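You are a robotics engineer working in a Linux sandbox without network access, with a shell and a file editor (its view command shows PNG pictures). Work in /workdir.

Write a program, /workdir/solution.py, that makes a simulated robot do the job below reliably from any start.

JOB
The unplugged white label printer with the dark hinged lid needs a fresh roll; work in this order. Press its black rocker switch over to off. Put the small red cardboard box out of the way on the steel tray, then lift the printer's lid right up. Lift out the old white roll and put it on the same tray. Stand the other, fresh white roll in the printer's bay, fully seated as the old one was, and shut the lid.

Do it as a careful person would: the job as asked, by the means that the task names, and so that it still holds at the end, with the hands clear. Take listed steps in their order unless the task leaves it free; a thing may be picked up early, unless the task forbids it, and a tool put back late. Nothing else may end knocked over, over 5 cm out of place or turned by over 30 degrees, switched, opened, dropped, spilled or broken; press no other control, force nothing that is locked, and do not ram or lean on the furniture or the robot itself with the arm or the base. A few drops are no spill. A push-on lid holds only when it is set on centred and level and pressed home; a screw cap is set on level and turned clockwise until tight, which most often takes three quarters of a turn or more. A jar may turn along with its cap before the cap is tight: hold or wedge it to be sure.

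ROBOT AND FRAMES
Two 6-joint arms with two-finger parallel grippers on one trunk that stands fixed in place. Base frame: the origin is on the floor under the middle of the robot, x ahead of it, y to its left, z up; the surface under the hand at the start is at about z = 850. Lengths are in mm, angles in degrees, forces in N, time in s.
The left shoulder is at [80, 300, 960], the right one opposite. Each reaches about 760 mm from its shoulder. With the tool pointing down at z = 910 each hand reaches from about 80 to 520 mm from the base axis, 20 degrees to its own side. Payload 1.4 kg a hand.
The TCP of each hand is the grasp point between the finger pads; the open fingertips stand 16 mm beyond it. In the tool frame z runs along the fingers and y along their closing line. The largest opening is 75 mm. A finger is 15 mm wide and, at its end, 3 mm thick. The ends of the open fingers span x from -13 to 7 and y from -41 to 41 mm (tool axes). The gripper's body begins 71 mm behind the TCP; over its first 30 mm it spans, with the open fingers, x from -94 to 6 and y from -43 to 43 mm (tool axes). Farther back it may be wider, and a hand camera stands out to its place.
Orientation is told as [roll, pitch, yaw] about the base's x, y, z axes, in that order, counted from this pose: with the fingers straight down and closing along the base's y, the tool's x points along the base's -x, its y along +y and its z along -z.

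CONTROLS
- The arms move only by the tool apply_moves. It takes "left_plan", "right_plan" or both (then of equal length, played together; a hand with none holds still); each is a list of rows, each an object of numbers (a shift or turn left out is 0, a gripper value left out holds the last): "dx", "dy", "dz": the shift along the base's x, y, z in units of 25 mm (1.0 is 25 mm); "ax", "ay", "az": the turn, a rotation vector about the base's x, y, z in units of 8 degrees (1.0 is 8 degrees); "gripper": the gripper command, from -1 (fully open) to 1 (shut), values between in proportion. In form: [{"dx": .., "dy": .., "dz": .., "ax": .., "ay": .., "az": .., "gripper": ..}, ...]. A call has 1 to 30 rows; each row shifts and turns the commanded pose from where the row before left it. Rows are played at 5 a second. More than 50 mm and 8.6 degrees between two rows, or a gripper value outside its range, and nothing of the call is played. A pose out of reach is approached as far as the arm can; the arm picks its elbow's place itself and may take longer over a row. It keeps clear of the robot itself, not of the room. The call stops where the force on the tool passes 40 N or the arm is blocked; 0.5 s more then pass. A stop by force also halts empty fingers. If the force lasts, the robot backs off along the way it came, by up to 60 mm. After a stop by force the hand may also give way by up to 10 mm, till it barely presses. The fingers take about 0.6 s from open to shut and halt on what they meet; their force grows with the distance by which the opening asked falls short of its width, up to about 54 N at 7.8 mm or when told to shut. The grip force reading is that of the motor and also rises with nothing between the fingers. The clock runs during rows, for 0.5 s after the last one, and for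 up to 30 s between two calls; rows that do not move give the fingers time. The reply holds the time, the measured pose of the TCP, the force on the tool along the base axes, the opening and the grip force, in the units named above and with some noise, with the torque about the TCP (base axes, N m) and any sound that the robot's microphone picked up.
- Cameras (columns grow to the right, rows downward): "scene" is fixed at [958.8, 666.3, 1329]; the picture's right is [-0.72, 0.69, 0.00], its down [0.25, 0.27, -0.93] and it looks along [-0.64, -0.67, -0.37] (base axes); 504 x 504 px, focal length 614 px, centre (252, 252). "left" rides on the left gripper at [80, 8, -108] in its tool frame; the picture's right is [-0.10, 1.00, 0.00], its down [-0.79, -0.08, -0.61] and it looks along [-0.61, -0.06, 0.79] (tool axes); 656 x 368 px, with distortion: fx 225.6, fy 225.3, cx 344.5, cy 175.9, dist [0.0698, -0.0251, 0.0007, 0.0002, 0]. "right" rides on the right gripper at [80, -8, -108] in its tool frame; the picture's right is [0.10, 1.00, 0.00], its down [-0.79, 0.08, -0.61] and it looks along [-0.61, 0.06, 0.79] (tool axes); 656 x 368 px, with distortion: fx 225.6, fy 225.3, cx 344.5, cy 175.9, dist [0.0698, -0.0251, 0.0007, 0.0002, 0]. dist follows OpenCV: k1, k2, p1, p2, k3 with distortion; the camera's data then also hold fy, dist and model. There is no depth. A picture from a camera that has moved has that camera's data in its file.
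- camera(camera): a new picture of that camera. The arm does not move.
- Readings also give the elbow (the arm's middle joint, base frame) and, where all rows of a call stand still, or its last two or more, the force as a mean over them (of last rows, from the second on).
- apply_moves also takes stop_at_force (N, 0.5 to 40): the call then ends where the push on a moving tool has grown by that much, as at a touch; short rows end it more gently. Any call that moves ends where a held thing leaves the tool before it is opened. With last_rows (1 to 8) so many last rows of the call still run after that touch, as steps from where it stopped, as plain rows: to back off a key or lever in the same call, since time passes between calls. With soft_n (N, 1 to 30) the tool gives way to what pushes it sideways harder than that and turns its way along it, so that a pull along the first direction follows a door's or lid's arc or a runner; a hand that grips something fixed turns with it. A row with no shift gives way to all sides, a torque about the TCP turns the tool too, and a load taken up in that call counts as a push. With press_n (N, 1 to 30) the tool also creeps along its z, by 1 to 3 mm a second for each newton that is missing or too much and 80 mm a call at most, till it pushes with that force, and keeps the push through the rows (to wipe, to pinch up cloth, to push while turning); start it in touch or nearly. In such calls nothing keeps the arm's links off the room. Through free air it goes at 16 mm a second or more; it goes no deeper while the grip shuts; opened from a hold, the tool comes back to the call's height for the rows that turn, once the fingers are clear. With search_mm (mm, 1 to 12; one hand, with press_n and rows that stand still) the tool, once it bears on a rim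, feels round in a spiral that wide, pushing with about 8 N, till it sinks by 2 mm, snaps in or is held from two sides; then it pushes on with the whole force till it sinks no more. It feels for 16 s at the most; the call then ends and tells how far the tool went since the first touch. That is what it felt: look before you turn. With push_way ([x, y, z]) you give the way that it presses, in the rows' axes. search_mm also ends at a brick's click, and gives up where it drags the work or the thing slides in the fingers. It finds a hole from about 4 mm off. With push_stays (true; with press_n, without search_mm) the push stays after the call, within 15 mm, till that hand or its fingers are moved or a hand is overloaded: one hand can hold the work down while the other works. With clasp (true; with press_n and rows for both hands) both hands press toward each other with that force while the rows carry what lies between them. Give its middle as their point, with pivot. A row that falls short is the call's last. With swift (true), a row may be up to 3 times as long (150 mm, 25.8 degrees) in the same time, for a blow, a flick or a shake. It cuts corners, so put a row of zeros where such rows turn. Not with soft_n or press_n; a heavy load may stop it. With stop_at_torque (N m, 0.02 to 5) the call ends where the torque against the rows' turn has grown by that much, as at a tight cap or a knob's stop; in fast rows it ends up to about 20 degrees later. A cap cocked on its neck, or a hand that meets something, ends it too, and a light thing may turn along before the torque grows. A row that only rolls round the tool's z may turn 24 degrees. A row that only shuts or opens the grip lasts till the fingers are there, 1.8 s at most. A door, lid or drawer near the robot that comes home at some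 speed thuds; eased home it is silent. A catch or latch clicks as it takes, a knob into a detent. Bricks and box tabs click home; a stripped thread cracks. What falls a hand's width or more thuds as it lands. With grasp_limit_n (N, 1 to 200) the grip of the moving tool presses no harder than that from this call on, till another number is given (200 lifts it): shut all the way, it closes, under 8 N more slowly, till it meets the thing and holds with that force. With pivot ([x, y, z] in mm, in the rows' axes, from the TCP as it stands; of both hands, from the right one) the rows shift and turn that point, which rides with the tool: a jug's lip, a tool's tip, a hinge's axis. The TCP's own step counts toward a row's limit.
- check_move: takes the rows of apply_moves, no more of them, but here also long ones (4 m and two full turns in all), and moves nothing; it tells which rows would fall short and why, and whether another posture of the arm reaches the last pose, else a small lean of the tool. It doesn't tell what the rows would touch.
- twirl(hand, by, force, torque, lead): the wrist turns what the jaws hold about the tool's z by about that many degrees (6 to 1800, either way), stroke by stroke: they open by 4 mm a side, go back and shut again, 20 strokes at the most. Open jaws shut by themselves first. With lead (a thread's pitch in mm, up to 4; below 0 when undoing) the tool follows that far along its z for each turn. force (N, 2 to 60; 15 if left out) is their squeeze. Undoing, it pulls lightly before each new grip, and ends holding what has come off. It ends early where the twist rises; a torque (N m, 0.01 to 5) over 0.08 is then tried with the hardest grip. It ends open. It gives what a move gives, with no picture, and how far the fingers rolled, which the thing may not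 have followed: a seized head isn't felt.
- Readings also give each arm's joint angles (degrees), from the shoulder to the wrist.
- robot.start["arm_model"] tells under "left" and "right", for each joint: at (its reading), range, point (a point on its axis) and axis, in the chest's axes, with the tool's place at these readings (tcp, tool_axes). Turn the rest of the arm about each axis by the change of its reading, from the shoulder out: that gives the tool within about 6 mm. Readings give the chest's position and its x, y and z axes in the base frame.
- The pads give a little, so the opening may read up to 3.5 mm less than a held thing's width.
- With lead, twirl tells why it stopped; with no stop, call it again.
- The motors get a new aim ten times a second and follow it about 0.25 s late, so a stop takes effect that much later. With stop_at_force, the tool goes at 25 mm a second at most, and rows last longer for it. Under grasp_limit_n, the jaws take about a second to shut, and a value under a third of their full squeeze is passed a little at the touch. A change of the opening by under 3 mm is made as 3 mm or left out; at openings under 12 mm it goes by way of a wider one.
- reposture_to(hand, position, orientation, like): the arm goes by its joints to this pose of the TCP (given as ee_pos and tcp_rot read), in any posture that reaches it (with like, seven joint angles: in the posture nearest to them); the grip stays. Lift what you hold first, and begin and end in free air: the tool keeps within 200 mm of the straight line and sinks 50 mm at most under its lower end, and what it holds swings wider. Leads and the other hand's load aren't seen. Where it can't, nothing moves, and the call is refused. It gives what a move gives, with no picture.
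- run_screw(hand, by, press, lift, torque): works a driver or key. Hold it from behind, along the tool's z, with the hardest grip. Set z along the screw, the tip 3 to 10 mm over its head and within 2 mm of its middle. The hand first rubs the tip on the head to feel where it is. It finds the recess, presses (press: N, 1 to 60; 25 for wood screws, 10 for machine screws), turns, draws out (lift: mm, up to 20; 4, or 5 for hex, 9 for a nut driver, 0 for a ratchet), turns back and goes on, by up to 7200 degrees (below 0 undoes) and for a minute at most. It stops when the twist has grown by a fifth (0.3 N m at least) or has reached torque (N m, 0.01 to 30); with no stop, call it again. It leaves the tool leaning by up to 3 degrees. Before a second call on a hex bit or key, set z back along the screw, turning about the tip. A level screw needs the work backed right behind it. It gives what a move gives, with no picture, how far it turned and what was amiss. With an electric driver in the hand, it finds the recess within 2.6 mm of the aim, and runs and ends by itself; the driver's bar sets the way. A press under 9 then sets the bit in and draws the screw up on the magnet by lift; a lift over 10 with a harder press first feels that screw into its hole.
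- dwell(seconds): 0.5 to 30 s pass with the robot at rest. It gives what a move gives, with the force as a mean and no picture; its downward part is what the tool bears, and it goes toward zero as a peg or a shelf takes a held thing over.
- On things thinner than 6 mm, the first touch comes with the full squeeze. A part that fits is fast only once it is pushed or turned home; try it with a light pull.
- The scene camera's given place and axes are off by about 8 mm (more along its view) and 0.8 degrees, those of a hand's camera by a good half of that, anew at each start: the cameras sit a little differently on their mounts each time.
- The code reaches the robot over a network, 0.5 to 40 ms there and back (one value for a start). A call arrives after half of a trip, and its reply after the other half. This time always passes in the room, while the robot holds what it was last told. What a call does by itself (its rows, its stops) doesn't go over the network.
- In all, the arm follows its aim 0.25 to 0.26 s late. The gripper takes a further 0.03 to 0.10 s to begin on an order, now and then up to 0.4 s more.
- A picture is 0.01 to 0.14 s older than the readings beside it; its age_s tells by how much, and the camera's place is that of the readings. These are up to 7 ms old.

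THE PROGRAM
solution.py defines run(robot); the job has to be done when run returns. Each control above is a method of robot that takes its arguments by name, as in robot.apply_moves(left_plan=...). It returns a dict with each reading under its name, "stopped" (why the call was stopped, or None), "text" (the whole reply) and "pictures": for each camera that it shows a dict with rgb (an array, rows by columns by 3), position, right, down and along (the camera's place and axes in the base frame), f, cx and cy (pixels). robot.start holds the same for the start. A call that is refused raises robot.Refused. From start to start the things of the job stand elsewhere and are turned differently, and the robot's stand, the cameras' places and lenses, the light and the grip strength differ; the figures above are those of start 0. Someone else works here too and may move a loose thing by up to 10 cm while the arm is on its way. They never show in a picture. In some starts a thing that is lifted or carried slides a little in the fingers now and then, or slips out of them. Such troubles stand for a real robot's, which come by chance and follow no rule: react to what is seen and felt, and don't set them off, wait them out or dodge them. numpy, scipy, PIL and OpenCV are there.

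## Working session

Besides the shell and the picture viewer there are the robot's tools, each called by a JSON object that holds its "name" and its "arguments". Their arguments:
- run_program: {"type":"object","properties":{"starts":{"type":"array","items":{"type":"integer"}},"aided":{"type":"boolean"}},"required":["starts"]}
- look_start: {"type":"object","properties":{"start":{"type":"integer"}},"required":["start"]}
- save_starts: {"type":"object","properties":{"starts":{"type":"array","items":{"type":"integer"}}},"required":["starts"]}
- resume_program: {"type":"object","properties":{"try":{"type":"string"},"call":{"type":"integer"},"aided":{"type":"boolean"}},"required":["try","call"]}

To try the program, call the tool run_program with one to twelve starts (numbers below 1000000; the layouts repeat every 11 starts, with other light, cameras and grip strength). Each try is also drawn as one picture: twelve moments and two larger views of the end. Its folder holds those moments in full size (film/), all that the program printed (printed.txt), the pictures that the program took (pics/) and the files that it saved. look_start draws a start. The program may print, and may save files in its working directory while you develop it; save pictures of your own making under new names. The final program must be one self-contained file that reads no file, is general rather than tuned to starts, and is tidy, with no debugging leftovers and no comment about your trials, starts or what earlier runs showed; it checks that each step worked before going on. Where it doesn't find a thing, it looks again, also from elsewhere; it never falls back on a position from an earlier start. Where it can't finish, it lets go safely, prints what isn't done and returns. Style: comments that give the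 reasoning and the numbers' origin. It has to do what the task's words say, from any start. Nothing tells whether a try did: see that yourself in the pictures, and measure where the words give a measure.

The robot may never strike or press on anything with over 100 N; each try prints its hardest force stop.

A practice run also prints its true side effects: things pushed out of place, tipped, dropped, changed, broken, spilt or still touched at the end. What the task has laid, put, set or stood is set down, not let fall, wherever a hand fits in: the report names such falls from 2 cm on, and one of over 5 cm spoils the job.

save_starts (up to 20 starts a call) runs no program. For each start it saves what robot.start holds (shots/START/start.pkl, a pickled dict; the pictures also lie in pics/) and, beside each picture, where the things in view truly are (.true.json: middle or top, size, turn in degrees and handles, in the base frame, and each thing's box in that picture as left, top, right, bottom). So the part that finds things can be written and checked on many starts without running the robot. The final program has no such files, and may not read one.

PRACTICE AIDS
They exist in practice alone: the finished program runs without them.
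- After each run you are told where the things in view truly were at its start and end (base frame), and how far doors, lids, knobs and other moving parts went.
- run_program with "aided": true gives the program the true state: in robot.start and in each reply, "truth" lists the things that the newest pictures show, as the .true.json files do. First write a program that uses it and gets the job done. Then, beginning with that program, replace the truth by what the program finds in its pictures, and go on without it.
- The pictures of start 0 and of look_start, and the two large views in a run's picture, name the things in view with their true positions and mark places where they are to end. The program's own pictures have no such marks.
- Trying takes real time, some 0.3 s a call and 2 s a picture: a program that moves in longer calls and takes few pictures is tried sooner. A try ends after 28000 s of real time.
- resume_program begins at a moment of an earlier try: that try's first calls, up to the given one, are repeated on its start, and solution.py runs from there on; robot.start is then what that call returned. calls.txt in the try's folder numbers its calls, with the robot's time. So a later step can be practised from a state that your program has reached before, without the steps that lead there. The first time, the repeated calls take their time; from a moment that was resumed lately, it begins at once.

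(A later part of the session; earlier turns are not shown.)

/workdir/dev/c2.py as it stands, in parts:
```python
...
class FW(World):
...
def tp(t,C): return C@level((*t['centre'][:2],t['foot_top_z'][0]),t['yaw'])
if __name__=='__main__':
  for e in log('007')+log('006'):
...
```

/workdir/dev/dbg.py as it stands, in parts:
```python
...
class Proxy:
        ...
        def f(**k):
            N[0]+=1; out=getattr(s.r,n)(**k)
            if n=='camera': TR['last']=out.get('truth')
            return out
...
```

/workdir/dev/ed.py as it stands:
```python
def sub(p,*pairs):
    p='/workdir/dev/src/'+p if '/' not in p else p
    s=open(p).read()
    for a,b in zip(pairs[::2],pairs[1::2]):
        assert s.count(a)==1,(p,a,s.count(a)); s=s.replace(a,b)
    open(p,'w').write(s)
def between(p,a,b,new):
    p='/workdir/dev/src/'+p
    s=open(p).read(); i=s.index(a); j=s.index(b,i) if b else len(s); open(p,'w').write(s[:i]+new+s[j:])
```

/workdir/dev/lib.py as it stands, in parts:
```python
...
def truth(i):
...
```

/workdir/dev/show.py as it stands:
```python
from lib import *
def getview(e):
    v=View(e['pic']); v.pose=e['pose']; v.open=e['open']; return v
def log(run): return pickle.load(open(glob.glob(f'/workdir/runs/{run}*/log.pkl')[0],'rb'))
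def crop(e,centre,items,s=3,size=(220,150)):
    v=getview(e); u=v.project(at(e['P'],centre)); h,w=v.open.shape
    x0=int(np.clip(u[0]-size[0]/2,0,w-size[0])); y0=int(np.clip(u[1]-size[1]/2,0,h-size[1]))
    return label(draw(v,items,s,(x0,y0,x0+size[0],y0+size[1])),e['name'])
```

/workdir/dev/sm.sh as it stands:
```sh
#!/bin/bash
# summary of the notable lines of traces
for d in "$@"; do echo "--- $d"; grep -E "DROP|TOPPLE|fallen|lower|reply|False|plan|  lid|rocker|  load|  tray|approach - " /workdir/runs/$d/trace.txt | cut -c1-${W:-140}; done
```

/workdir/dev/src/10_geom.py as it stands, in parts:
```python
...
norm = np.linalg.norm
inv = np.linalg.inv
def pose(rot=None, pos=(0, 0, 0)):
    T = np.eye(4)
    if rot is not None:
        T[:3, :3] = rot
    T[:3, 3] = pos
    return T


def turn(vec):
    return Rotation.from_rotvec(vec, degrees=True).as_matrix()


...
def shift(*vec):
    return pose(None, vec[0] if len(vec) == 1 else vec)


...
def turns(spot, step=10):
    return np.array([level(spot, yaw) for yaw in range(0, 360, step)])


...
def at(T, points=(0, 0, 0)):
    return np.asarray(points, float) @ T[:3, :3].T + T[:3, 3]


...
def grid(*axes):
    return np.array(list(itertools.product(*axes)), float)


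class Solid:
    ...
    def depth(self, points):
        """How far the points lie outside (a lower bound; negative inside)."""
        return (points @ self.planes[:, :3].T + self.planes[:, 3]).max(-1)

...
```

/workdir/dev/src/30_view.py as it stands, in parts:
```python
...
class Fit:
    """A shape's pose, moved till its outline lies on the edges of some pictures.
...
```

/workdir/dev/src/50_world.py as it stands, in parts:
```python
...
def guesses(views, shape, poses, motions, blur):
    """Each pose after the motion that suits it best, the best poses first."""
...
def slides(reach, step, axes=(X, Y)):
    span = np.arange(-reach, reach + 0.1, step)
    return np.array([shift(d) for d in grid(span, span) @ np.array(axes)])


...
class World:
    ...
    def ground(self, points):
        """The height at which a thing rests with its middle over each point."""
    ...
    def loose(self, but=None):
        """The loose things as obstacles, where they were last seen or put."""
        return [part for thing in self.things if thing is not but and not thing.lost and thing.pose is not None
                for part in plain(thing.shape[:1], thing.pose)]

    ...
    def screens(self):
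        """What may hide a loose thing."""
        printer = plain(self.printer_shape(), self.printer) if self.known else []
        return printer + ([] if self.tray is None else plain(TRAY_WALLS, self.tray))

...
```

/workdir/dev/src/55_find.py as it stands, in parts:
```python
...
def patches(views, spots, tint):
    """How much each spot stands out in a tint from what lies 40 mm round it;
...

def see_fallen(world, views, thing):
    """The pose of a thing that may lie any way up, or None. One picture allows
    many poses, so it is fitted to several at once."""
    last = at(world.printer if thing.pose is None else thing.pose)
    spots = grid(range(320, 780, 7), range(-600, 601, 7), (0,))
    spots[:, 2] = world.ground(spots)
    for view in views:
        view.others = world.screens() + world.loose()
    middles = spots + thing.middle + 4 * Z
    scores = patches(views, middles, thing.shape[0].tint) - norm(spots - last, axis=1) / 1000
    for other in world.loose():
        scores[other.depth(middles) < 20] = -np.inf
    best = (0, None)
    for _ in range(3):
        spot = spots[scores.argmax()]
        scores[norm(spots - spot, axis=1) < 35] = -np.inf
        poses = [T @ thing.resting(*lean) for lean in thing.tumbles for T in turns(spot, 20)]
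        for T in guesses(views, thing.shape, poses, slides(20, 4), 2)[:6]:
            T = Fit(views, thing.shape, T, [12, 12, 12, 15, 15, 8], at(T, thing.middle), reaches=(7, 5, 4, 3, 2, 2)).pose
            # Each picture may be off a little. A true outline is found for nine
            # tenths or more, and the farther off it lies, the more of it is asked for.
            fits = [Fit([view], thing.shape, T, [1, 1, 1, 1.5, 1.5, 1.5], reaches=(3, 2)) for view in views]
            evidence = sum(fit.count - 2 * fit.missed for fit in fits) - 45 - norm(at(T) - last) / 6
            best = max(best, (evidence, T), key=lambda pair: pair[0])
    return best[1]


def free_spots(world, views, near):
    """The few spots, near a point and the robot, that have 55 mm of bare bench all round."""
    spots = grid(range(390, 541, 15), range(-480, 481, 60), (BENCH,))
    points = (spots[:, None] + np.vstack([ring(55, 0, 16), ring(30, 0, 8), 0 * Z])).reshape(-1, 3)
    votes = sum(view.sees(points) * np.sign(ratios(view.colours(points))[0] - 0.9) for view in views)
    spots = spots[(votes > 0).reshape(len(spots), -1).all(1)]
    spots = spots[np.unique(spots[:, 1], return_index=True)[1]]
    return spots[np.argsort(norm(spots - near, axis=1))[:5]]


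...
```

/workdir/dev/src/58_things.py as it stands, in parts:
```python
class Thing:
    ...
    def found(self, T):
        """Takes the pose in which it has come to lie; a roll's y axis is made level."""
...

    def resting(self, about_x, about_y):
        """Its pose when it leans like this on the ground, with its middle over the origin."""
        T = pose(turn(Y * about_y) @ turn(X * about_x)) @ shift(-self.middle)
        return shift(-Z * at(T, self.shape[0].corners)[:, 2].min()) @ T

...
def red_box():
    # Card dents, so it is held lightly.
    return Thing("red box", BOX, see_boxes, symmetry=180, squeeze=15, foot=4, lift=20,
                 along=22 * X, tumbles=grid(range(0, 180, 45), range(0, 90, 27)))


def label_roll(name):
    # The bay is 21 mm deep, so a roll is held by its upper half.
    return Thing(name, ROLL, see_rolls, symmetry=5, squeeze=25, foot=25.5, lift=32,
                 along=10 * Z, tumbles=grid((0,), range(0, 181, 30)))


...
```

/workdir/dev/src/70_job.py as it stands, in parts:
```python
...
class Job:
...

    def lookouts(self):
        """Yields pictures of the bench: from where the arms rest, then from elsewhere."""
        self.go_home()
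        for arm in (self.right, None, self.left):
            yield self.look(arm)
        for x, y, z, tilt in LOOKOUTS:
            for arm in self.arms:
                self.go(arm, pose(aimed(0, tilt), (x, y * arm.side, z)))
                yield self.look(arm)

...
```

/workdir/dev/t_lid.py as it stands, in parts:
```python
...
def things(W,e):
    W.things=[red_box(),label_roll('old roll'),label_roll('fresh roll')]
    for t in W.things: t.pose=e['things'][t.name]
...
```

{"name": "run_program", "arguments": {"starts": [0,2,3,6,7,9], "aided": true}}

```text
start 0: the program ran to its end; ended at 156 s after 53 calls; force stops 0; side effects: none; picture: runs/017_start0/film.png
truly, at the start (base frame, mm): label printer power switch middle [562.0, -127.0, 888.0], turned to 7.0 degrees (shut -7.0, open 7.0); spare parts box middle [513.0, 5.0, 984.0], turned 111.0 degrees; steel tray middle [501.0, 279.0, 862.0], turned -175.0 degrees; label printer lid middle [520.0, 13.0, 959.0], turned to -0.0 degrees (shut 0.0, open 100.0); label roll middle [515.0, -196.0, 873.0], turned -174.0 degrees; label roll bay top [520.0, 15.0, 909.0], turned 0.0 degrees; label printer print key middle [528.0, -133.0, 882.0], slid to -0.0 (shut 0.0, open 3.0); label printer middle [520.0, -40.0, 890.0], turned 0.0 degrees; label printer cord middle [544.0, 108.0, 890.0]; green-capped vial middle [706.0, -328.0, 869.0], turned -99.0 degrees; yellow-capped vial middle [706.0, -356.0, 869.0], turned -86.0 degrees; red vial rack middle [720.0, -300.0, 858.0], turned -90.0 degrees; label drawer middle [674.0, -240.0, 721.0], slid to 0.0 (shut 0.0, open 458.0); crimp-top vial middle [706.0, -128.0, 869.0], turned -90.0 degrees; white-capped microtube middle [706.0, -478.0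, 873.0], turned -103.0 degrees; crimp-top vial middle [706.0, -100.0, 869.0], turned -90.0 degrees
truly, at the end (base frame, mm): label printer power switch middle [562.0, -127.0, 888.0], turned to 7.0 degrees (shut -7.0, open 7.0); spare parts box middle [511.0, 21.0, 984.0], turned 115.0 degrees; steel tray middle [501.0, 279.0, 862.0], turned -175.0 degrees; label printer lid middle [520.0, 13.0, 959.0], turned to -0.0 degrees (shut 0.0, open 100.0); label roll middle [515.0, -196.0, 873.0], turned -174.0 degrees; label roll bay top [520.0, 15.0, 909.0], turned 0.0 degrees; label printer print key middle [528.0, -133.0, 882.0], slid to -0.0 (shut 0.0, open 3.0); label printer cord middle [544.0, 108.0, 890.0]; label printer middle [520.0, -40.0, 890.0], turned 0.0 degrees; label printer plug middle [620.0, 110.0, 872.0], turned -89.0 degrees; green-capped vial middle [706.0, -300.0, 869.0], turned -94.0 degrees; green-capped vial middle [706.0, -272.0, 869.0], turned -81.0 degrees; green-capped vial middle [706.0, -328.0, 869.0], turned -99.0 degrees; green-capped vial middle [706.0, -244.0, 869.0], turned -105.0 degrees; yellow-capped vial middle [706.0, -356.0, 869.0], turned -86.0 degrees; red vial rack middle [720.0, -300.0, 858.0], turned -90.0 degrees
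truly, parts that move: label printer power switch turns from -7 (shut) to 7 (open) degrees: 7 at the start, 7 to 7 on the way, 7 at the end; label printer lid turns from 0 (shut) to 100 (open) degrees: -0 at the start, -0 to -0 on the way, -0 at the end; label printer print key slides from 0 (shut) to 3 (open) mm: -0 at the start, -0 to -0 on the way, -0 at the end; label drawer slides from 0 (shut) to 458 (open) mm: 0 at the start, 0 to 0 on the way, 0 at the end; vial drawer slides from 0 (shut) to 458 (open) mm: 0 at the start, 0 to 0 on the way, 0 at the end; crimping press lever turns from 0 (shut) to 50 (open) degrees: -0 at the start, -0 to -0 on the way, -0 at the end; analytical balance tare button slides from 0 (shut) to 2 (open) mm: -0 at the start, -0 to -0 on the way, -0 at the end
Stopped: the red box is not to be seen. Not done: put the box on the tray; lift the lid; put the old roll on the tray; stand the fresh roll in the bay; shut the lid; clear the hands.

start 2: the program ran to its end; ended at 152 s after 49 calls; force stops 0; side effects: shelf box2 on the floor; shelf box2 was dropped, not set down; picture: runs/017_start2/film.png
truly, at the start (base frame, mm): label printer power switch middle [562.0, -227.0, 888.0], turned to 7.0 degrees (shut -7.0, open 7.0); spare parts box middle [504.0, -96.0, 984.0], turned 23.0 degrees; steel tray middle [468.0, 160.0, 862.0], turned 179.0 degrees; label printer lid middle [520.0, -87.0, 959.0], turned to -0.0 degrees (shut 0.0, open 100.0); label roll middle [593.0, -299.0, 873.0], turned 176.0 degrees; label roll bay top [520.0, -85.0, 909.0], turned 0.0 degrees; label printer print key middle [528.0, -233.0, 882.0], slid to -0.0 (shut 0.0, open 3.0); label printer middle [520.0, -140.0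, 890.0], turned 0.0 degrees; tablet middle [698.0, 292.0, 857.0], turned 53.0 degrees; tablet middle [698.0, 266.0, 857.0], turned -46.0 degrees; tablet dish middle [705.0, 280.0, 857.0], turned -90.0 degrees; crimp-top vial middle [706.0, -228.0, 869.0], turned -90.0 degrees; tablet middle [712.0, 279.0, 857.0], turned 36.0 degrees; label drawer middle [674.0, -340.0, 721.0], slid to 0.0 (shut 0.0, open 458.0); crimp-top vial middle [706.0, -200.0, 869.0], turned -90.0 degrees; label printer cord middle [544.0, 8.0, 890.0]
truly, at the end (base frame, mm): label printer power switch middle [562.0, -227.0, 888.0], turned to 7.0 degrees (shut -7.0, open 7.0); spare parts box middle [454.0, -297.0, 9.0], turned 170.0 degrees; steel tray middle [468.0, 160.0, 862.0], turned 179.0 degrees; label printer lid middle [520.0, -87.0, 959.0], turned to -0.0 degrees (shut 0.0, open 100.0); label roll middle [593.0, -299.0, 873.0], turned 176.0 degrees; label printer print key middle [528.0, -233.0, 882.0], slid to -0.0 (shut 0.0, open 3.0); label printer middle [520.0, -140.0, 890.0], turned 0.0 degrees; label printer cord middle [544.0, 8.0, 890.0]; tablet middle [698.0, 292.0, 857.0], turned 53.0 degrees; tablet middle [698.0, 266.0, 857.0], turned -46.0 degrees; green-capped vial middle [706.0, -344.0, 869.0], turned -105.0 degrees; crimp-top vial middle [706.0, -228.0, 869.0], turned -90.0 degrees; green-capped vial middle [706.0, -372.0, 869.0], turned -81.0 degrees; tablet dish middle [705.0, 280.0, 857.0], turned -90.0 degrees; crimp-top vial middle [706.0, -200.0, 869.0], turned -90.0 degrees; green-capped vial middle [706.0, -400.0, 869.0], turned -94.0 degrees
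truly, parts that move: label printer power switch turns from -7 (shut) to 7 (open) degrees: 7 at the start, 7 to 7 on the way, 7 at the end; label printer lid turns from 0 (shut) to 100 (open) degrees: -0 at the start, -0 to -0 on the way, -0 at the end; label printer print key slides from 0 (shut) to 3 (open) mm: -0 at the start, -0 to -0 on the way, -0 at the end; label drawer slides from 0 (shut) to 458 (open) mm: 0 at the start, 0 to 0 on the way, 0 at the end; analytical balance tare button slides from 0 (shut) to 2 (open) mm: -0 at the start, -0 to -0 on the way, -0 at the end; vial drawer slides from 0 (shut) to 458 (open) mm: 0 at the start, 0 to 0 on the way, 0 at the end
Stopped: the red box is not to be seen. Not done: put the box on the tray; lift the lid; put the old roll on the tray; stand the fresh roll in the bay; shut the lid; clear the hands.

start 3: the program ran to its end; ended at 486 s after 178 calls; force stops 0; side effects: none; picture: runs/017_start3/film.png
truly, at the start (base frame, mm): label printer power switch middle [562.0, -177.0, 888.0], turned to 7.0 degrees (shut -7.0, open 7.0); spare parts box middle [530.0, -28.0, 984.0], turned -41.0 degrees; steel tray middle [509.0, 250.0, 862.0], turned 153.0 degrees; label printer lid middle [520.0, -37.0, 959.0], turned to -0.0 degrees (shut 0.0, open 100.0); label roll middle [557.0, -283.0, 873.0], turned -164.0 degrees; label roll bay top [520.0, -35.0, 909.0], turned 0.0 degrees; label printer print key middle [528.0, -183.0, 882.0], slid to -0.0 (shut 0.0, open 3.0); label printer middle [520.0, -90.0, 890.0], turned 0.0 degrees; label printer cord middle [544.0, 59.0, 888.0]; green-capped vial middle [706.0, -294.0, 869.0], turned -105.0 degrees; tablet dish middle [705.0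, 330.0, 857.0], turned -90.0 degrees; label drawer middle [674.0, -290.0, 721.0], slid to 0.0 (shut 0.0, open 458.0); vial drawer middle [674.0, 270.0, 721.0], slid to 0.0 (shut 0.0, open 458.0); red vial rack middle [720.0, -350.0, 858.0], turned -90.0 degrees; label printer plug middle [620.0, 60.0, 872.0], turned -89.0 degrees; crimp-top vial middle [706.0, -178.0, 869.0], turned -90.0 degrees
truly, at the end (base frame, mm): label printer power switch middle [562.0, -177.0, 888.0], turned to 7.0 degrees (shut -7.0, open 7.0); spare parts box middle [579.0, 299.0, 869.0], turned 0.0 degrees; steel tray middle [509.0, 250.0, 862.0], turned 153.0 degrees; label printer lid middle [520.0, 48.0, 976.0], turned to 100.0 degrees (shut 0.0, open 100.0); label roll middle [453.0, 203.0, 875.0], turned 22.0 degrees; label roll middle [557.0, -283.0, 873.0], turned -164.0 degrees; label roll bay top [520.0, -35.0, 909.0], turned 0.0 degrees; label printer print key middle [528.0, -183.0, 882.0], slid to -0.0 (shut 0.0, open 3.0); label printer middle [520.0, -90.0, 890.0], turned 0.0 degrees; label printer cord middle [544.0, 59.0, 888.0]; label printer plug middle [620.0, 60.0, 872.0], turned -90.0 degrees; green-capped vial middle [706.0, -294.0, 869.0], turned -105.0 degrees; green-capped vial middle [706.0, -322.0, 869.0], turned -81.0 degrees; green-capped vial middle [706.0, -350.0, 869.0], turned -94.0 degrees; tablet dish middle [705.0, 330.0, 857.0], turned -90.0 degrees; green-capped vial middle [706.0, -378.0, 869.0], turned -99.0 degrees
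truly, parts that move: label printer power switch turns from -7 (shut) to 7 (open) degrees: 7 at the start, 7 to 7 on the way, 7 at the end; label printer lid turns from 0 (shut) to 100 (open) degrees: -0 at the start, -0 to 100 on the way, 100 at the end; label printer print key slides from 0 (shut) to 3 (open) mm: -0 at the start, -0 to -0 on the way, -0 at the end; label drawer slides from 0 (shut) to 458 (open) mm: 0 at the start, 0 to 0 on the way, 0 at the end; vial drawer slides from 0 (shut) to 458 (open) mm: 0 at the start, 0 to 0 on the way, 0 at the end; analytical balance tare button slides from 0 (shut) to 2 (open) mm: -0 at the start, -0 to -0 on the way, -0 at the end; filter drawer slides from 0 (shut) to 458 (open) mm: 0 at the start, 0 to 0 on the way, 0 at the end
Stopped: the old roll is not to be seen. Not done: put the old roll on the tray; stand the fresh roll in the bay; shut the lid; clear the hands.

start 6: the program ran to its end; ended at 148 s after 50 calls; force stops 0; side effects: shelf box2 was dropped, not set down; spare parts box was let fall 10 cm into its place; picture: runs/017_start6/film.png
truly, at the start (base frame, mm): label printer power switch middle [612.0, -177.0, 888.0], turned to 7.0 degrees (shut -7.0, open 7.0); spare parts box middle [582.0, -20.0, 984.0], turned -46.0 degrees; steel tray middle [555.0, 207.0, 862.0], turned -92.0 degrees; label printer lid middle [570.0, -37.0, 959.0], turned to -0.0 degrees (shut 0.0, open 100.0); label roll middle [586.0, -273.0, 873.0], turned 126.0 degrees; label roll bay top [570.0, -35.0, 909.0], turned 0.0 degrees; label printer print key middle [578.0, -183.0, 882.0], slid to -0.0 (shut 0.0, open 3.0); label printer middle [570.0, -90.0, 890.0], turned 0.0 degrees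; label printer cord middle [594.0, 58.0, 890.0]; tablet middle [748.0, 316.0, 857.0], turned -46.0 degrees; tablet middle [748.0, 342.0, 857.0], turned 53.0 degrees; tablet dish middle [755.0, 330.0, 857.0], turned -90.0 degrees; green-capped vial middle [756.0, -294.0, 869.0], turned -105.0 degrees; label printer plug middle [670.0, 60.0, 872.0], turned -89.0 degrees; vial drawer middle [724.0, 270.0, 721.0], slid to 0.0 (shut 0.0, open 458.0); tablet middle [762.0, 329.0, 857.0], turned 36.0 degrees
truly, at the end (base frame, mm): label printer power switch middle [612.0, -177.0, 888.0], turned to 7.0 degrees (shut -7.0, open 7.0); spare parts box middle [635.0, 62.0, 902.0], turned -35.0 degrees; steel tray middle [555.0, 207.0, 862.0], turned -92.0 degrees; label printer lid middle [570.0, -37.0, 959.0], turned to -0.0 degrees (shut 0.0, open 100.0); label roll middle [586.0, -273.0, 873.0], turned 126.0 degrees; label printer print key middle [578.0, -183.0, 882.0], slid to -0.0 (shut 0.0, open 3.0); label printer middle [570.0, -90.0, 890.0], turned 0.0 degrees; label printer cord middle [594.0, 58.0, 889.0]; label printer plug middle [669.0, 60.0, 872.0], turned -90.0 degrees; tablet middle [748.0, 316.0, 857.0], turned -46.0 degrees; green-capped vial middle [756.0, -294.0, 869.0], turned -105.0 degrees; green-capped vial middle [756.0, -322.0, 869.0], turned -81.0 degrees; tablet middle [748.0, 342.0, 857.0], turned 53.0 degrees; green-capped vial middle [756.0, -350.0, 869.0], turned -94.0 degrees; green-capped vial middle [756.0, -378.0, 869.0], turned -99.0 degrees; tablet dish middle [755.0, 330.0, 857.0], turned -90.0 degrees
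truly, parts that move: label printer power switch turns from -7 (shut) to 7 (open) degrees: 7 at the start, 7 to 7 on the way, 7 at the end; label printer lid turns from 0 (shut) to 100 (open) degrees: -0 at the start, -0 to -0 on the way, -0 at the end; label printer print key slides from 0 (shut) to 3 (open) mm: -0 at the start, -0 to -0 on the way, -0 at the end; vial drawer slides from 0 (shut) to 458 (open) mm: 0 at the start, 0 to 0 on the way, 0 at the end; label drawer slides from 0 (shut) to 458 (open) mm: 0 at the start, 0 to 0 on the way, 0 at the end
Stopped: the red box is not to be seen. Not done: put the box on the tray; lift the lid; put the old roll on the tray; stand the fresh roll in the bay; shut the lid; clear the hands.

start 7: the program ran to its end; ended at 158 s after 49 calls; force stops 0; side effects: none; picture: runs/017_start7/film.png
truly, at the start (base frame, mm): label printer power switch middle [512.0, -127.0, 888.0], turned to 7.0 degrees (shut -7.0, open 7.0); spare parts box middle [485.0, 26.0, 984.0], turned -107.0 degrees; steel tray middle [453.0, 266.0, 862.0], turned 89.0 degrees; label printer lid middle [470.0, 13.0, 959.0], turned to -0.0 degrees (shut 0.0, open 100.0); label roll middle [474.0, 23.0, 932.0], turned 114.0 degrees; label roll middle [538.0, -268.0, 873.0], turned 122.0 degrees; label roll bay top [470.0, 15.0, 909.0], turned 0.0 degrees; label printer print key middle [478.0, -133.0, 882.0], slid to -0.0 (shut 0.0, open 3.0); label printer cord middle [494.0, 108.0, 890.0]; label printer plug middle [570.0, 110.0, 872.0], turned -89.0 degrees; green-capped vial middle [656.0, -300.0, 869.0], turned -94.0 degrees; green-capped vial middle [656.0, -272.0, 869.0], turned -81.0 degrees; green-capped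 vial middle [656.0, -328.0, 869.0], turned -99.0 degrees; green-capped vial middle [656.0, -244.0, 869.0], turned -105.0 degrees; tablet dish middle [655.0, 380.0, 857.0], turned -90.0 degrees; red vial rack middle [670.0, -300.0, 858.0], turned -90.0 degrees
truly, at the end (base frame, mm): label printer power switch middle [512.0, -127.0, 888.0], turned to 7.0 degrees (shut -7.0, open 7.0); spare parts box middle [472.0, 31.0, 984.0], turned -103.0 degrees; steel tray middle [453.0, 266.0, 862.0], turned 89.0 degrees; label printer lid middle [470.0, 13.0, 959.0], turned to -0.0 degrees (shut 0.0, open 100.0); label roll middle [538.0, -268.0, 873.0], turned 122.0 degrees; label roll bay top [470.0, 15.0, 909.0], turned 0.0 degrees; label printer print key middle [478.0, -133.0, 882.0], slid to -0.0 (shut 0.0, open 3.0); label printer cord middle [494.0, 108.0, 890.0]; label printer plug middle [570.0, 110.0, 872.0], turned -89.0 degrees; label printer middle [470.0, -40.0, 890.0], turned 0.0 degrees; green-capped vial middle [656.0, -300.0, 869.0], turned -94.0 degrees; green-capped vial middle [656.0, -328.0, 869.0], turned -99.0 degrees; green-capped vial middle [656.0, -272.0, 869.0], turned -81.0 degrees; yellow-capped vial middle [656.0, -356.0, 869.0], turned -86.0 degrees; tablet middle [648.0, 366.0, 857.0], turned -46.0 degrees; green-capped vial middle [656.0, -244.0, 869.0], turned -105.0 degrees
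truly, parts that move: label printer power switch turns from -7 (shut) to 7 (open) degrees: 7 at the start, 7 to 7 on the way, 7 at the end; label printer lid turns from 0 (shut) to 100 (open) degrees: -0 at the start, -0 to -0 on the way, -0 at the end; label printer print key slides from 0 (shut) to 3 (open) mm: -0 at the start, -0 to -0 on the way, -0 at the end; vial drawer slides from 0 (shut) to 458 (open) mm: 0 at the start, 0 to 0 on the way, 0 at the end; analytical balance tare button slides from 0 (shut) to 2 (open) mm: -0 at the start, -0 to -0 on the way, -0 at the end
Stopped: the red box is not to be seen. Not done: put the box on the tray; lift the lid; put the old roll on the tray; stand the fresh roll in the bay; shut the lid; clear the hands.

start 9: the program ran to its end; ended at 187 s after 75 calls; force stops 0; side effects: shelf box2 was dropped, not set down; spare parts box was let fall 12 cm into its place; picture: runs/017_start9/film.png
truly, at the start (base frame, mm): label printer power switch middle [562.0, -177.0, 888.0], turned to 7.0 degrees (shut -7.0, open 7.0); spare parts box middle [542.0, -30.0, 984.0], turned -71.0 degrees; steel tray middle [520.0, 230.0, 862.0], turned 0.0 degrees; label printer lid middle [520.0, -37.0, 959.0], turned to -0.0 degrees (shut 0.0, open 100.0); label roll middle [615.0, -343.0, 873.0], turned 175.0 degrees; label roll bay top [520.0, -35.0, 909.0], turned 0.0 degrees; label printer print key middle [528.0, -183.0, 882.0], slid to -0.0 (shut 0.0, open 3.0); label printer middle [520.0, -90.0, 890.0], turned 0.0 degrees; label printer cord middle [544.0, 59.0, 889.0]; green-capped vial middle [706.0, -294.0, 869.0], turned -105.0 degrees; tablet dish middle [705.0, 330.0, 857.0],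 turned -90.0 degrees; green-capped vial middle [706.0, -322.0, 869.0], turned -81.0 degrees; green-capped vial middle [706.0, -350.0, 869.0], turned -94.0 degrees; green-capped vial middle [706.0, -378.0, 869.0], turned -99.0 degrees; label drawer middle [674.0, -290.0, 721.0], slid to 0.0 (shut 0.0, open 458.0); vial drawer middle [674.0, 270.0, 721.0], slid to 0.0 (shut 0.0, open 458.0)
truly, at the end (base frame, mm): label printer power switch middle [562.0, -177.0, 888.0], turned to 7.0 degrees (shut -7.0, open 7.0); spare parts box middle [514.0, 28.0, 882.0], turned -8.0 degrees; steel tray middle [520.0, 230.0, 862.0], turned 0.0 degrees; label printer lid middle [520.0, -37.0, 959.0], turned to -0.0 degrees (shut 0.0, open 100.0); label roll middle [615.0, -343.0, 873.0], turned 175.0 degrees; label roll bay top [520.0, -35.0, 909.0], turned 0.0 degrees; label printer print key middle [528.0, -183.0, 882.0], slid to -0.0 (shut 0.0, open 3.0); label printer middle [520.0, -90.0, 890.0], turned 0.0 degrees; label printer cord middle [544.0, 59.0, 889.0]; green-capped vial middle [706.0, -294.0, 869.0], turned -105.0 degrees; green-capped vial middle [706.0, -322.0, 869.0], turned -81.0 degrees; green-capped vial middle [706.0, -350.0, 869.0], turned -94.0 degrees; label printer plug middle [620.0, 60.0, 872.0], turned -90.0 degrees; green-capped vial middle [706.0, -378.0, 869.0], turned -99.0 degrees; tablet dish middle [705.0, 330.0, 857.0], turned -90.0 degrees; yellow-capped vial middle [706.0, -406.0, 869.0], turned -86.0 degrees
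truly, parts that move: label printer power switch turns from -7 (shut) to 7 (open) degrees: 7 at the start, 7 to 7 on the way, 7 at the end; label printer lid turns from 0 (shut) to 100 (open) degrees: -0 at the start, -0 to -0 on the way, -0 at the end; label printer print key slides from 0 (shut) to 3 (open) mm: -0 at the start, -0 to -0 on the way, -0 at the end; label drawer slides from 0 (shut) to 458 (open) mm: 0 at the start, 0 to 0 on the way, 0 at the end; vial drawer slides from 0 (shut) to 458 (open) mm: 0 at the start, 0 to 0 on the way, 0 at the end; analytical balance tare button slides from 0 (shut) to 2 (open) mm: -0 at the start, -0 to -0 on the way, -0 at the end
Stopped: the red box is not to be seen. Not done: put the box on the tray; lift the lid; put the old roll on the tray; stand the fresh roll in the bay; shut the lid; clear the hands.
```

```bash
cd /workdir/dev; W=190 ./sm.sh 017_start{0,2,3,6,9} | grep -v reply; cat > t_g.py <<'E'
from c2 import *
import lib,sys
def episode(r,k=-1):
    L=log(r); eps=[]
    for i,e in enumerate(L):
        if 'lookouts' in e['name'] and i>2:
            if 'lookouts' not in L[i-1]['name']: eps.append([])
            eps[-1].append(e)
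    E=eps[k]; e=E[-1]; W=FW(e['P'],e['lid']); W.tray=e['tray']; W.things=[red_box(),label_roll('old roll'),label_roll('fresh roll')]
    for t in W.things: t.pose=e['things'][t.name]
    V=[getview(x) for x in E]
    P0=truth(int(r.split('start')[1]))['P']; C=e['P']@inv(P0)
    T=[(t['name'],at(C,t['centre']),t['tilt']) for x in E for t in x['truth'] or [] if t['name'] in('label roll','spare parts box')]
    return W,V,T,E
def verbose(world,views,thing,c):
    last=at(thing.pose); spots=grid(range(320,780,7),range(-600,601,7),(0,)); spots[:,2]=world.ground(spots)
    for view in views: view.others=world.screens()+world.loose()
    mid=spots+thing.middle+4*Z; sc=patches(views,mid,thing.shape[0].tint)-norm(spots-last,axis=1)/1000
    for o in world.loose(): sc[o.depth(mid)<20]=-np.inf
    for _ in range(3):
        s=spots[sc.argmax()]; m=sc.max(); sc[norm(spots-s,axis=1)<35]=-np.inf; out=[]
        for T in guesses(views,thing.shape,[T@thing.resting(*l) for l in thing.tumbles for T in turns(s,20)],slides(20,4),2)[:6]:
            T=Fit(views,thing.shape,T,[12,12,12,15,15,8],at(T,thing.middle),reaches=(7,5,4,3,2,2)).pose
            F=[Fit([v],thing.shape,T,[1,1,1,1.5,1.5,1.5],reaches=(3,2)) for v in views]
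            out.append((sum(f.count-2*f.missed for f in F),T,F))
        if out:
            ev,T,F=max(out,key=lambda o:o[0]); print('   seed',s+thing.middle-c,round(m,2),'->',at(T,thing.middle)-c,'t',round(np.degrees(np.arccos(T[2,2]))),'ev',round(ev),' '.join(f'{f.count:.0f}/{f.missed:.0f}' for f in F),flush=True)
if __name__=='__main__':
  for a in sys.argv[1:]:
    r,i=a.split(':'); W,V,T,E=episode(r); th=W.things[int(i)]; th.lost=True
    c=min((t for t in T if ('box' in t[0])==(i=='0')),key=lambda t:norm(t[1]-at(th.pose))); print(r,th.name,c,len(V)); verbose(W,V,th,c[1])
E
(python3 t_g.py 017_start0:0 017_start7:0 017_start3:1 > /tmp/a.txt 2>&1 & python3 t_g.py 017_start6:0 017_start9:0 > /tmp/b.txt 2>&1; wait); cat /tmp/a.txt /tmp/b.txt
```

```text
--- 017_start0
[7]   tray 1.29 [500. 284. 850.] 6
[7] plan red box ('left', '[504.6  18.9 997.3] h-66 t42 r0', 432)
[14] look 5 left approach - [0. 0. 0.] P [522.2 -38.4   0.1] red box [517.2   5.3 973.6] -68
[27] DROP red box [ 512.5   53.5 1048.1]
[28] == put False
[33]   fallen red box 3 None [([511.0, 21.0, 984.0], 0), ([515.0, -196.0, 873.0], 0)] 23s
[39]   fallen red box 5 None [([511.0, 21.0, 984.0], 0), ([515.0, -196.0, 873.0], 0)] 16s
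[51]   fallen red box 9 None [([511.0, 21.0, 984.0], 0), ([515.0, -196.0, 873.0], 0)] 33s
--- 017_start2
[7]   tray 1.11 [476. 160. 850.] 0
[9] plan red box ('right', '[505.  -90.7 994.9] h18 t30 r-0', 432)
[23] DROP red box [ 465.6  -57.7 1021.6]
[24] == put False
[29]   fallen red box 3 None [([454.0, -297.0, 9.0], 0), ([593.0, -299.0, 873.0], 0)] 13s
[35]   fallen red box 5 None [([593.0, -299.0, 873.0], 0)] 29s
[47]   fallen red box 9 None [([593.0, -299.0, 873.0], 0)] 31s
--- 017_start3
[7]   tray 1.52 [508. 252. 850.] 153
[9] plan red box ('left', '[525.6 -18.2 994.2] h-41 t46 r-0', 432)
[23] DROP red box [ 498.1   84.2 1008.9]
[24] == put False
[29]   fallen red box 3 None [([485.0, 60.0, 867.0], 90), ([557.0, -283.0, 873.0], 0)] 13s
[35]   fallen red box 5 None [([485.0, 60.0, 867.0], 90), ([557.0, -283.0, 873.0], 0)] 29s
[47]   fallen red box 9 (array([483.4,  61.1, 868.3]), array([-8.1, -5.9,  0. ])) [([485.0, 60.0, 867.0], 90), ([557.0, -283.0, 873.0], 0)] 37s
[47] plan rescue red box ('left', '[468.3  81.7 879.3] h-54 t36 r-0', array([-0., -0., -1.]), [90.0]) 23s
[50] look 17 left approach - [0. 0. 0.] P [517.5 -88.9   0.2] red box [487.8  65.5 869.4] -54
[62]   load 1.0 31 [ 1.   0.4 -0.3] [-0.4 -0.5  0.5]
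[70] lower left 1.4 [2.6 0.8 2.4] [-1.2  0.7 -1.4]
[78]   fallen red box 3 (array([573.7, 300.3, 872. ]), array([  0.1, -10. ,  -0.1])) [([579.0, 299.0, 869.0], 90), ([557.0, -283.0, 873.0], 0)] 5s
[81]   lid 0.0 0.95
[84]   lid 1.0 0.83
[97]   lid 99.0 0.8
[100] plan old roll ('right', '[514.5 -36.4 950.2] h30 t50 r-0', 252)
[114] DROP old roll [ 466.9  -27.9 1001.1]
[115] == put False
[120]   fallen old roll 3 None [([579.0, 299.0, 869.0], 90), ([510.0, -30.0, 942.0], 28), ([557.0, -283.0, 873.0], 0)] 8s
[126]   fallen old roll 5 (array([506.8, -27.8, 943.2]), array([ 4.6, -0.1,  8.9])) [([579.0, 299.0, 869.0], 90), ([510.0, -30.0, 942.0], 28), ([557.0, -283.0, 873.0], 0)] 11s
[126] plan rescue old roll ('right', '[508.7 -31.8 962.1] h40 t46 r19', array([ 0.5, -0.9, -0. ]), [15.0]) 2s
[139]   load 0.45 28 [0.6 0.7 0.3] [ 0.  -0.5  0. ]
[150] lower right 3.7 [2.6 3.  4.8] [-1.2 -1.4 -1. ]
[158]   fallen old roll 3 None [([579.0, 299.0, 869.0], 90), ([453.0, 203.0, 875.0], 0), ([557.0, -283.0, 873.0], 0)] 6s
[164]   fallen old roll 5 None [([579.0, 299.0, 869.0], 90), ([453.0, 203.0, 875.0], 0), ([557.0, -283.0, 873.0], 0)] 14s
[176]   fallen old roll 9 None [([579.0, 299.0, 869.0], 90), ([453.0, 203.0, 875.0], 0), ([557.0, -283.0, 873.0], 0)] 24s
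--- 017_start6
[7]   tray 1.14 [552. 212. 850.] 90
[9] plan red box ('left', '[572.3  -8.3 993.8] h-46 t50 r0', 432)
[14] look 6 left approach - [0. 0. 0.] P [560.7 -88.5   0.4] red box [574.3 -18.6 974. ] -46 fresh roll [ 585.  -268.2  848.8]
[24] DROP red box [ 587.8   68.8 1020.6]
[25] == put False
[30]   fallen red box 3 None [([635.0, 62.0, 902.0], 171), ([586.0, -273.0, 873.0], 0)] 19s
[36]   fallen red box 5 None [([635.0, 62.0, 902.0], 171), ([586.0, -273.0, 873.0], 0)] 12s
[48]   fallen red box 9 None [([635.0, 62.0, 902.0], 171), ([586.0, -273.0, 873.0], 0)] 42s
--- 017_start9
[7]   tray 1.41 [524. 240. 850.] 0
[9] plan red box ('left', '[543.9 -15.9 992.9] h-71 t54 r0', 2)
[14] look 6 left approach - [0. 0. 0.] P [522.  -89.2  -0.1] red box [542.7 -34.9 973.2] -70
[17] look 7 left approach - [0. 0. 0.] P [522.  -89.2  -0.1]
[27]   load 0.94 44 [ 1.3 -1.2  0.4] [-0.  -0.5  0.2]
[36] lower left 0.1 [ 1.6 -1.   0.7] [ 3.7 -3.3  1.7]
[39] plan red box ('left', '[520.1 -29.1 995. ] h-40 t46 r0', 432)
[43] look 11 left approach - [0. 0. 0.] P [518.8 -89.5   0.2] red box [520.6 -31.7 973.9] -41 fresh roll [ 621.3 -341.9  849.9]
[49] DROP red box [ 541.    40.2 1023. ]
[50] == put False
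[55]   fallen red box 3 None [([514.0, 28.0, 882.0], 86), ([615.0, -343.0, 873.0], 0)] 10s
[61]   fallen red box 5 None [([514.0, 28.0, 882.0], 86), ([615.0, -343.0, 873.0], 0)] 11s
[73]   fallen red box 9 None [([514.0, 28.0, 882.0], 86), ([615.0, -343.0, 873.0], 0)] 30s
017_start0 red box ('spare parts box', array([506.9,  20.8, 984. ]), 0) 9
   seed [-11.9  30.2  -0.1] 0.39 -> [2.8 1.1 0.2] t 4 ev 36 18/8 24/13 11/4 18/16 24/8 0/0 0/0 30/6 27/3
   seed [-32.9   2.2  -0.1] 0.29 -> [-7.6  1.8 -2.4] t 4 ev -163 4/9 11/18 5/8 9/18 6/11 1/7 0/0 10/18 5/18
   seed [ 16.1 -32.8  -0.1] 0.27 -> [-2.5 -6.7 -3. ] t 25 ev -107 9/6 6/15 5/13 7/22 23/8 0/0 0/0 14/22 24/12
Traceback (most recent call last):
  File "/workdir/dev/t_g.py", line 30, in <module>
    r,i=a.split(':'); W,V,T,E=episode(r); th=W.things[int(i)]; th.lost=True
                              ~~~~~~~^^^
  File "/workdir/dev/t_g.py", line 8, in episode
    eps[-1].append(e)
    ~~~^^^^
IndexError: list index out of range
Traceback (most recent call last):
  File "/workdir/dev/t_g.py", line 30, in <module>
    r,i=a.split(':'); W,V,T,E=episode(r); th=W.things[int(i)]; th.lost=True
                              ~~~~~~~^^^
  File "/workdir/dev/t_g.py", line 8, in episode
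    eps[-1].append(e)
    ~~~^^^^
IndexError: list index out of range
```

```bash
cd /workdir/dev; cat > /tmp/e.py <<'E'
import sys; sys.path.insert(0,'/workdir/dev')
from ed import *
between('55_find.py','def see_fallen(','def free_spots(','''def see_fallen(world, views, thing):
    """The pose of a thing that may lie any way up and on anything, or None. One
    picture allows many such poses, so each is fitted to several at once."""
    last, shape = at(world.printer if thing.pose is None else thing.pose), thing.shape
    for view in views:
        view.others = world.screens() + world.loose()
    # Where it seems to stand as usual, less evidence is asked for.
    starts = [(fit.pose, 1, 0) for view in views for fit in thing.see(world, view)]
    spots = grid(range(320, 780, 9), range(-600, 601, 9), thing.middle[2] + np.array([4, 24, 44]))
    scores = -spots[:, 2] / 400
    spots[:, 2] += world.ground(spots)
    scores += patches(views, spots, shape[0].tint) - norm(spots - last, axis=1) / 1000
    span = np.arange(-15, 16, 5)
    motions = np.array([shift(d) for d in grid(span, span, span)])
    for other in world.loose():
        scores[other.depth(spots) < 20] = -np.inf
    for _ in range(3):
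        spot = spots[scores.argmax()]
        scores[norm(spots - spot, axis=1) < 30] = -np.inf
        poses = [T @ thing.leaning(*lean) for lean in thing.tumbles for T in turns(spot, 20)]
        starts += [(T, 12, 40) for T in guesses(views, shape, poses, motions, 2)[:6]]
    best = (0, None)
    for T, lean, asked in starts:
        T = Fit(views, shape, T, [lean, lean, 12, 15, 15, 10], at(T, thing.middle), reaches=(7, 5, 4, 3, 2, 2)).pose
        if all(other.depth(at(T, thing.middle)) > 0 for other in world.loose()):
            # Each picture may be off a little. Seven tenths or more of a true outline are found.
            fits = [Fit([view], shape, T, [1, 1, 1, 1.5, 1.5, 1.5], reaches=(3, 2)) for view in views]
            evidence = sum(fit.count - fit.missed for fit in fits) - asked - norm(at(T) - last) / 6
            best = max(best, (evidence, T), key=lambda pair: pair[0])
    return best[1]


''')
sub('58_things.py','''    def resting(self, about_x, about_y):
        """Its pose when it leans like this on the ground, with its middle over the origin."""
        T = pose(turn(Y * about_y) @ turn(X * about_x)) @ shift(-self.middle)
''','''    def leaning(self, about_x, about_y):
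        """Its pose when it leans like this, with its middle at the origin."""
        return pose(turn(Y * about_y) @ turn(X * about_x)) @ shift(-self.middle)

    def resting(self, *lean):
        T = self.leaning(*lean)
''')
E
python3 /tmp/e.py; cat > t_g.py <<'E'
from c2 import *
import lib,sys
def episodes(r):
    L=log(r); eps=[]; start=next(i for i,e in enumerate(L) if 'lookouts' not in e['name'])
    for i,e in list(enumerate(L))[start:]:
        if 'lookouts' in e['name']:
            if 'lookouts' not in L[i-1]['name']: eps.append([])
            eps[-1].append(e)
    return eps
def episode(r,k=-1):
    E=episodes(r)[k][:9]; e=E[-1]; W=FW(e['P'],e['lid']); W.tray=e['tray']; W.things=[red_box(),label_roll('old roll'),label_roll('fresh roll')]
    for t in W.things: t.pose=E[0]['things'][t.name]
    V=[getview(x) for x in E]
    for v,x in zip(V,E): v.sway=2 if x['anchored'] else 5
    P0=truth(int(r.split('start')[1]))['P']; C=e['P']@inv(P0)
    T=[(t['name'],at(C,t['centre']),t['tilt']) for x in E for t in x['truth'] or [] if t['name'] in('label roll','spare parts box')]
    return W,V,T,E
_max=max; SEEN=[]
def spy(*a,**k):
    if len(a)==2 and isinstance(a[1],tuple) and sys._getframe(1).f_code.co_name=='see_fallen': SEEN.append((*a[1],sys._getframe(1).f_locals['asked']))
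    return _max(*a,**k)
lib.max=spy
if __name__=='__main__':
  for a in sys.argv[1:]:
    r,i,*k=a.split(':'); W,V,T,E=episode(r,int(k[0]) if k else -1); th=W.things[int(i)]; th.lost=True
    c=min((t for t in T if ('box' in t[0])==(i=='0')),key=lambda t:norm(t[1]-at(th.pose)),default=(0,at(th.pose),0))
    for n in (3,5,9):
        if n>len(V): break
        SEEN.clear(); t0=time.time(); T=see_fallen(W,V[:n],th); out=[]
        for ev,Q,asked in sorted(SEEN,key=lambda s:-s[0]):
            d=norm(at(Q,th.middle)-c[1]); t=np.degrees(np.arccos(Q[2,2]))
            if all(abs(d-o[0])>6 or abs(t-o[1])>10 for o in out): out.append((d,t,ev,asked))
        print(r,th.name,'tilt',c[2],n,' | '.join(f'd{d:.0f} t{t:.0f} ev{ev:.0f}{"*" if not k else ""}' for d,t,ev,k in out[:3]),f'{time.time()-t0:.0f}s',flush=True)
        if T is not None: break
E
(python3 t_g.py 017_start0:0 017_start7:0 017_start3:1 017_start3:0:0 017_start3:1:-2 016_start0:0 016_start2:0 016_start5:0 > /tmp/a.txt 2>&1 & python3 t_g.py 017_start6:0 017_start9:0 017_start2:0 016_start3:1 016_start6:1 016_start9:0 015_start100:1 016_start1:0 > /tmp/b.txt 2>&1; wait); cat /tmp/a.txt /tmp/b.txt
```

```text
017_start0 red box tilt 0 3 d3 t0 ev26* | d11 t0 ev2* | d21 t20 ev-51 21s
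017_start7 red box tilt 0 3 d3 t0 ev25* | d19 t89 ev-41 | d14 t133 ev-51 16s
017_start3 old roll tilt 0 3 d3 t0 ev12* | d19 t29 ev-40 | d21 t89 ev-41 14s
017_start3 red box tilt 90 3 d2 t91 ev-28 | d23 t84 ev-52 | d23 t95 ev-56 11s
017_start3 red box tilt 90 5 d2 t90 ev13 | d26 t141 ev-65 | d26 t39 ev-67 23s
017_start3 old roll tilt 28 3 d2 t27 ev21 | d1 t153 ev1 | d6 t115 ev-41 15s
016_start0 red box tilt 90 3 d10 t87 ev-43 | d18 t90 ev-60 | d40 t86 ev-71 15s
016_start0 red box tilt 90 5 d4 t89 ev25 | d16 t91 ev-39 | d10 t137 ev-78 22s
016_start2 red box tilt 157 3 d1 t21 ev-23 | d2 t131 ev-46 | d6 t44 ev-51 11s
016_start2 red box tilt 157 5 d2 t22 ev23 | d3 t41 ev-47 | d23 t0 ev-53* 18s
016_start5 red box tilt 0 3 d3 t0 ev34* | d9 t138 ev-32 | d9 t42 ev-32 12s
017_start6 red box tilt 171 3 d28 t61 ev-63 | d13 t52 ev-63 | d70 t2 ev-65 15s
017_start6 red box tilt 171 5 d27 t51 ev-46 | d13 t47 ev-49 | d10 t58 ev-52 22s
017_start6 red box tilt 171 9 d8 t8 ev21 | d8 t140 ev-28 | d8 t40 ev-29 34s
017_start9 red box tilt 86 3 d6 t105 ev-51 | d5 t55 ev-54 | d125 t96 ev-55 11s
017_start9 red box tilt 86 5 d8 t103 ev-33 | d6 t53 ev-50 | d9 t25 ev-50 19s
017_start9 red box tilt 86 9 d34 t0 ev-25* | d113 t48 ev-84 | d119 t114 ev-89 34s
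017_start2 red box tilt 0 3 d941 t50 ev-75 | d931 t114 ev-79 | d929 t130 ev-86 12s
017_start2 red box tilt 0 5 d929 t90 ev-84 | d928 t65 ev-85 | d932 t3 ev-87 19s
017_start2 red box tilt 0 9 d852 t53 ev-63 | d860 t126 ev-79 | d865 t108 ev-93 31s
016_start3 old roll tilt 29 3 d2 t28 ev27 | d2 t152 ev8 | d11 t88 ev-43 13s
016_start6 old roll tilt 90 3 d2 t91 ev46 | d3 t54 ev-49 | d1 t77 ev-49 17s
016_start9 red box tilt 91 3 d2 t89 ev-31 | d11 t51 ev-47 | d14 t131 ev-56 12s
016_start9 red box tilt 91 5 d2 t88 ev6 | d9 t53 ev-38 | d14 t93 ev-65 24s
015_start100 old roll tilt 0 3 d118 t116 ev-31 | d109 t116 ev-46 | d119 t26 ev-47 16s
015_start100 old roll tilt 0 5 d122 t89 ev28 | d117 t109 ev-37 | d122 t130 ev-37 21s
016_start1 red box tilt 90 3 d862 t50 ev-71 | d838 t125 ev-72 | d851 t134 ev-73 13s
016_start1 red box tilt 90 5 d937 t2 ev-99 | d882 t92 ev-102 | d882 t115 ev-102 17s
016_start1 red box tilt 90 9 d885 t87 ev-118 | d989 t19 ev-119 | d891 t49 ev-119 26s
```

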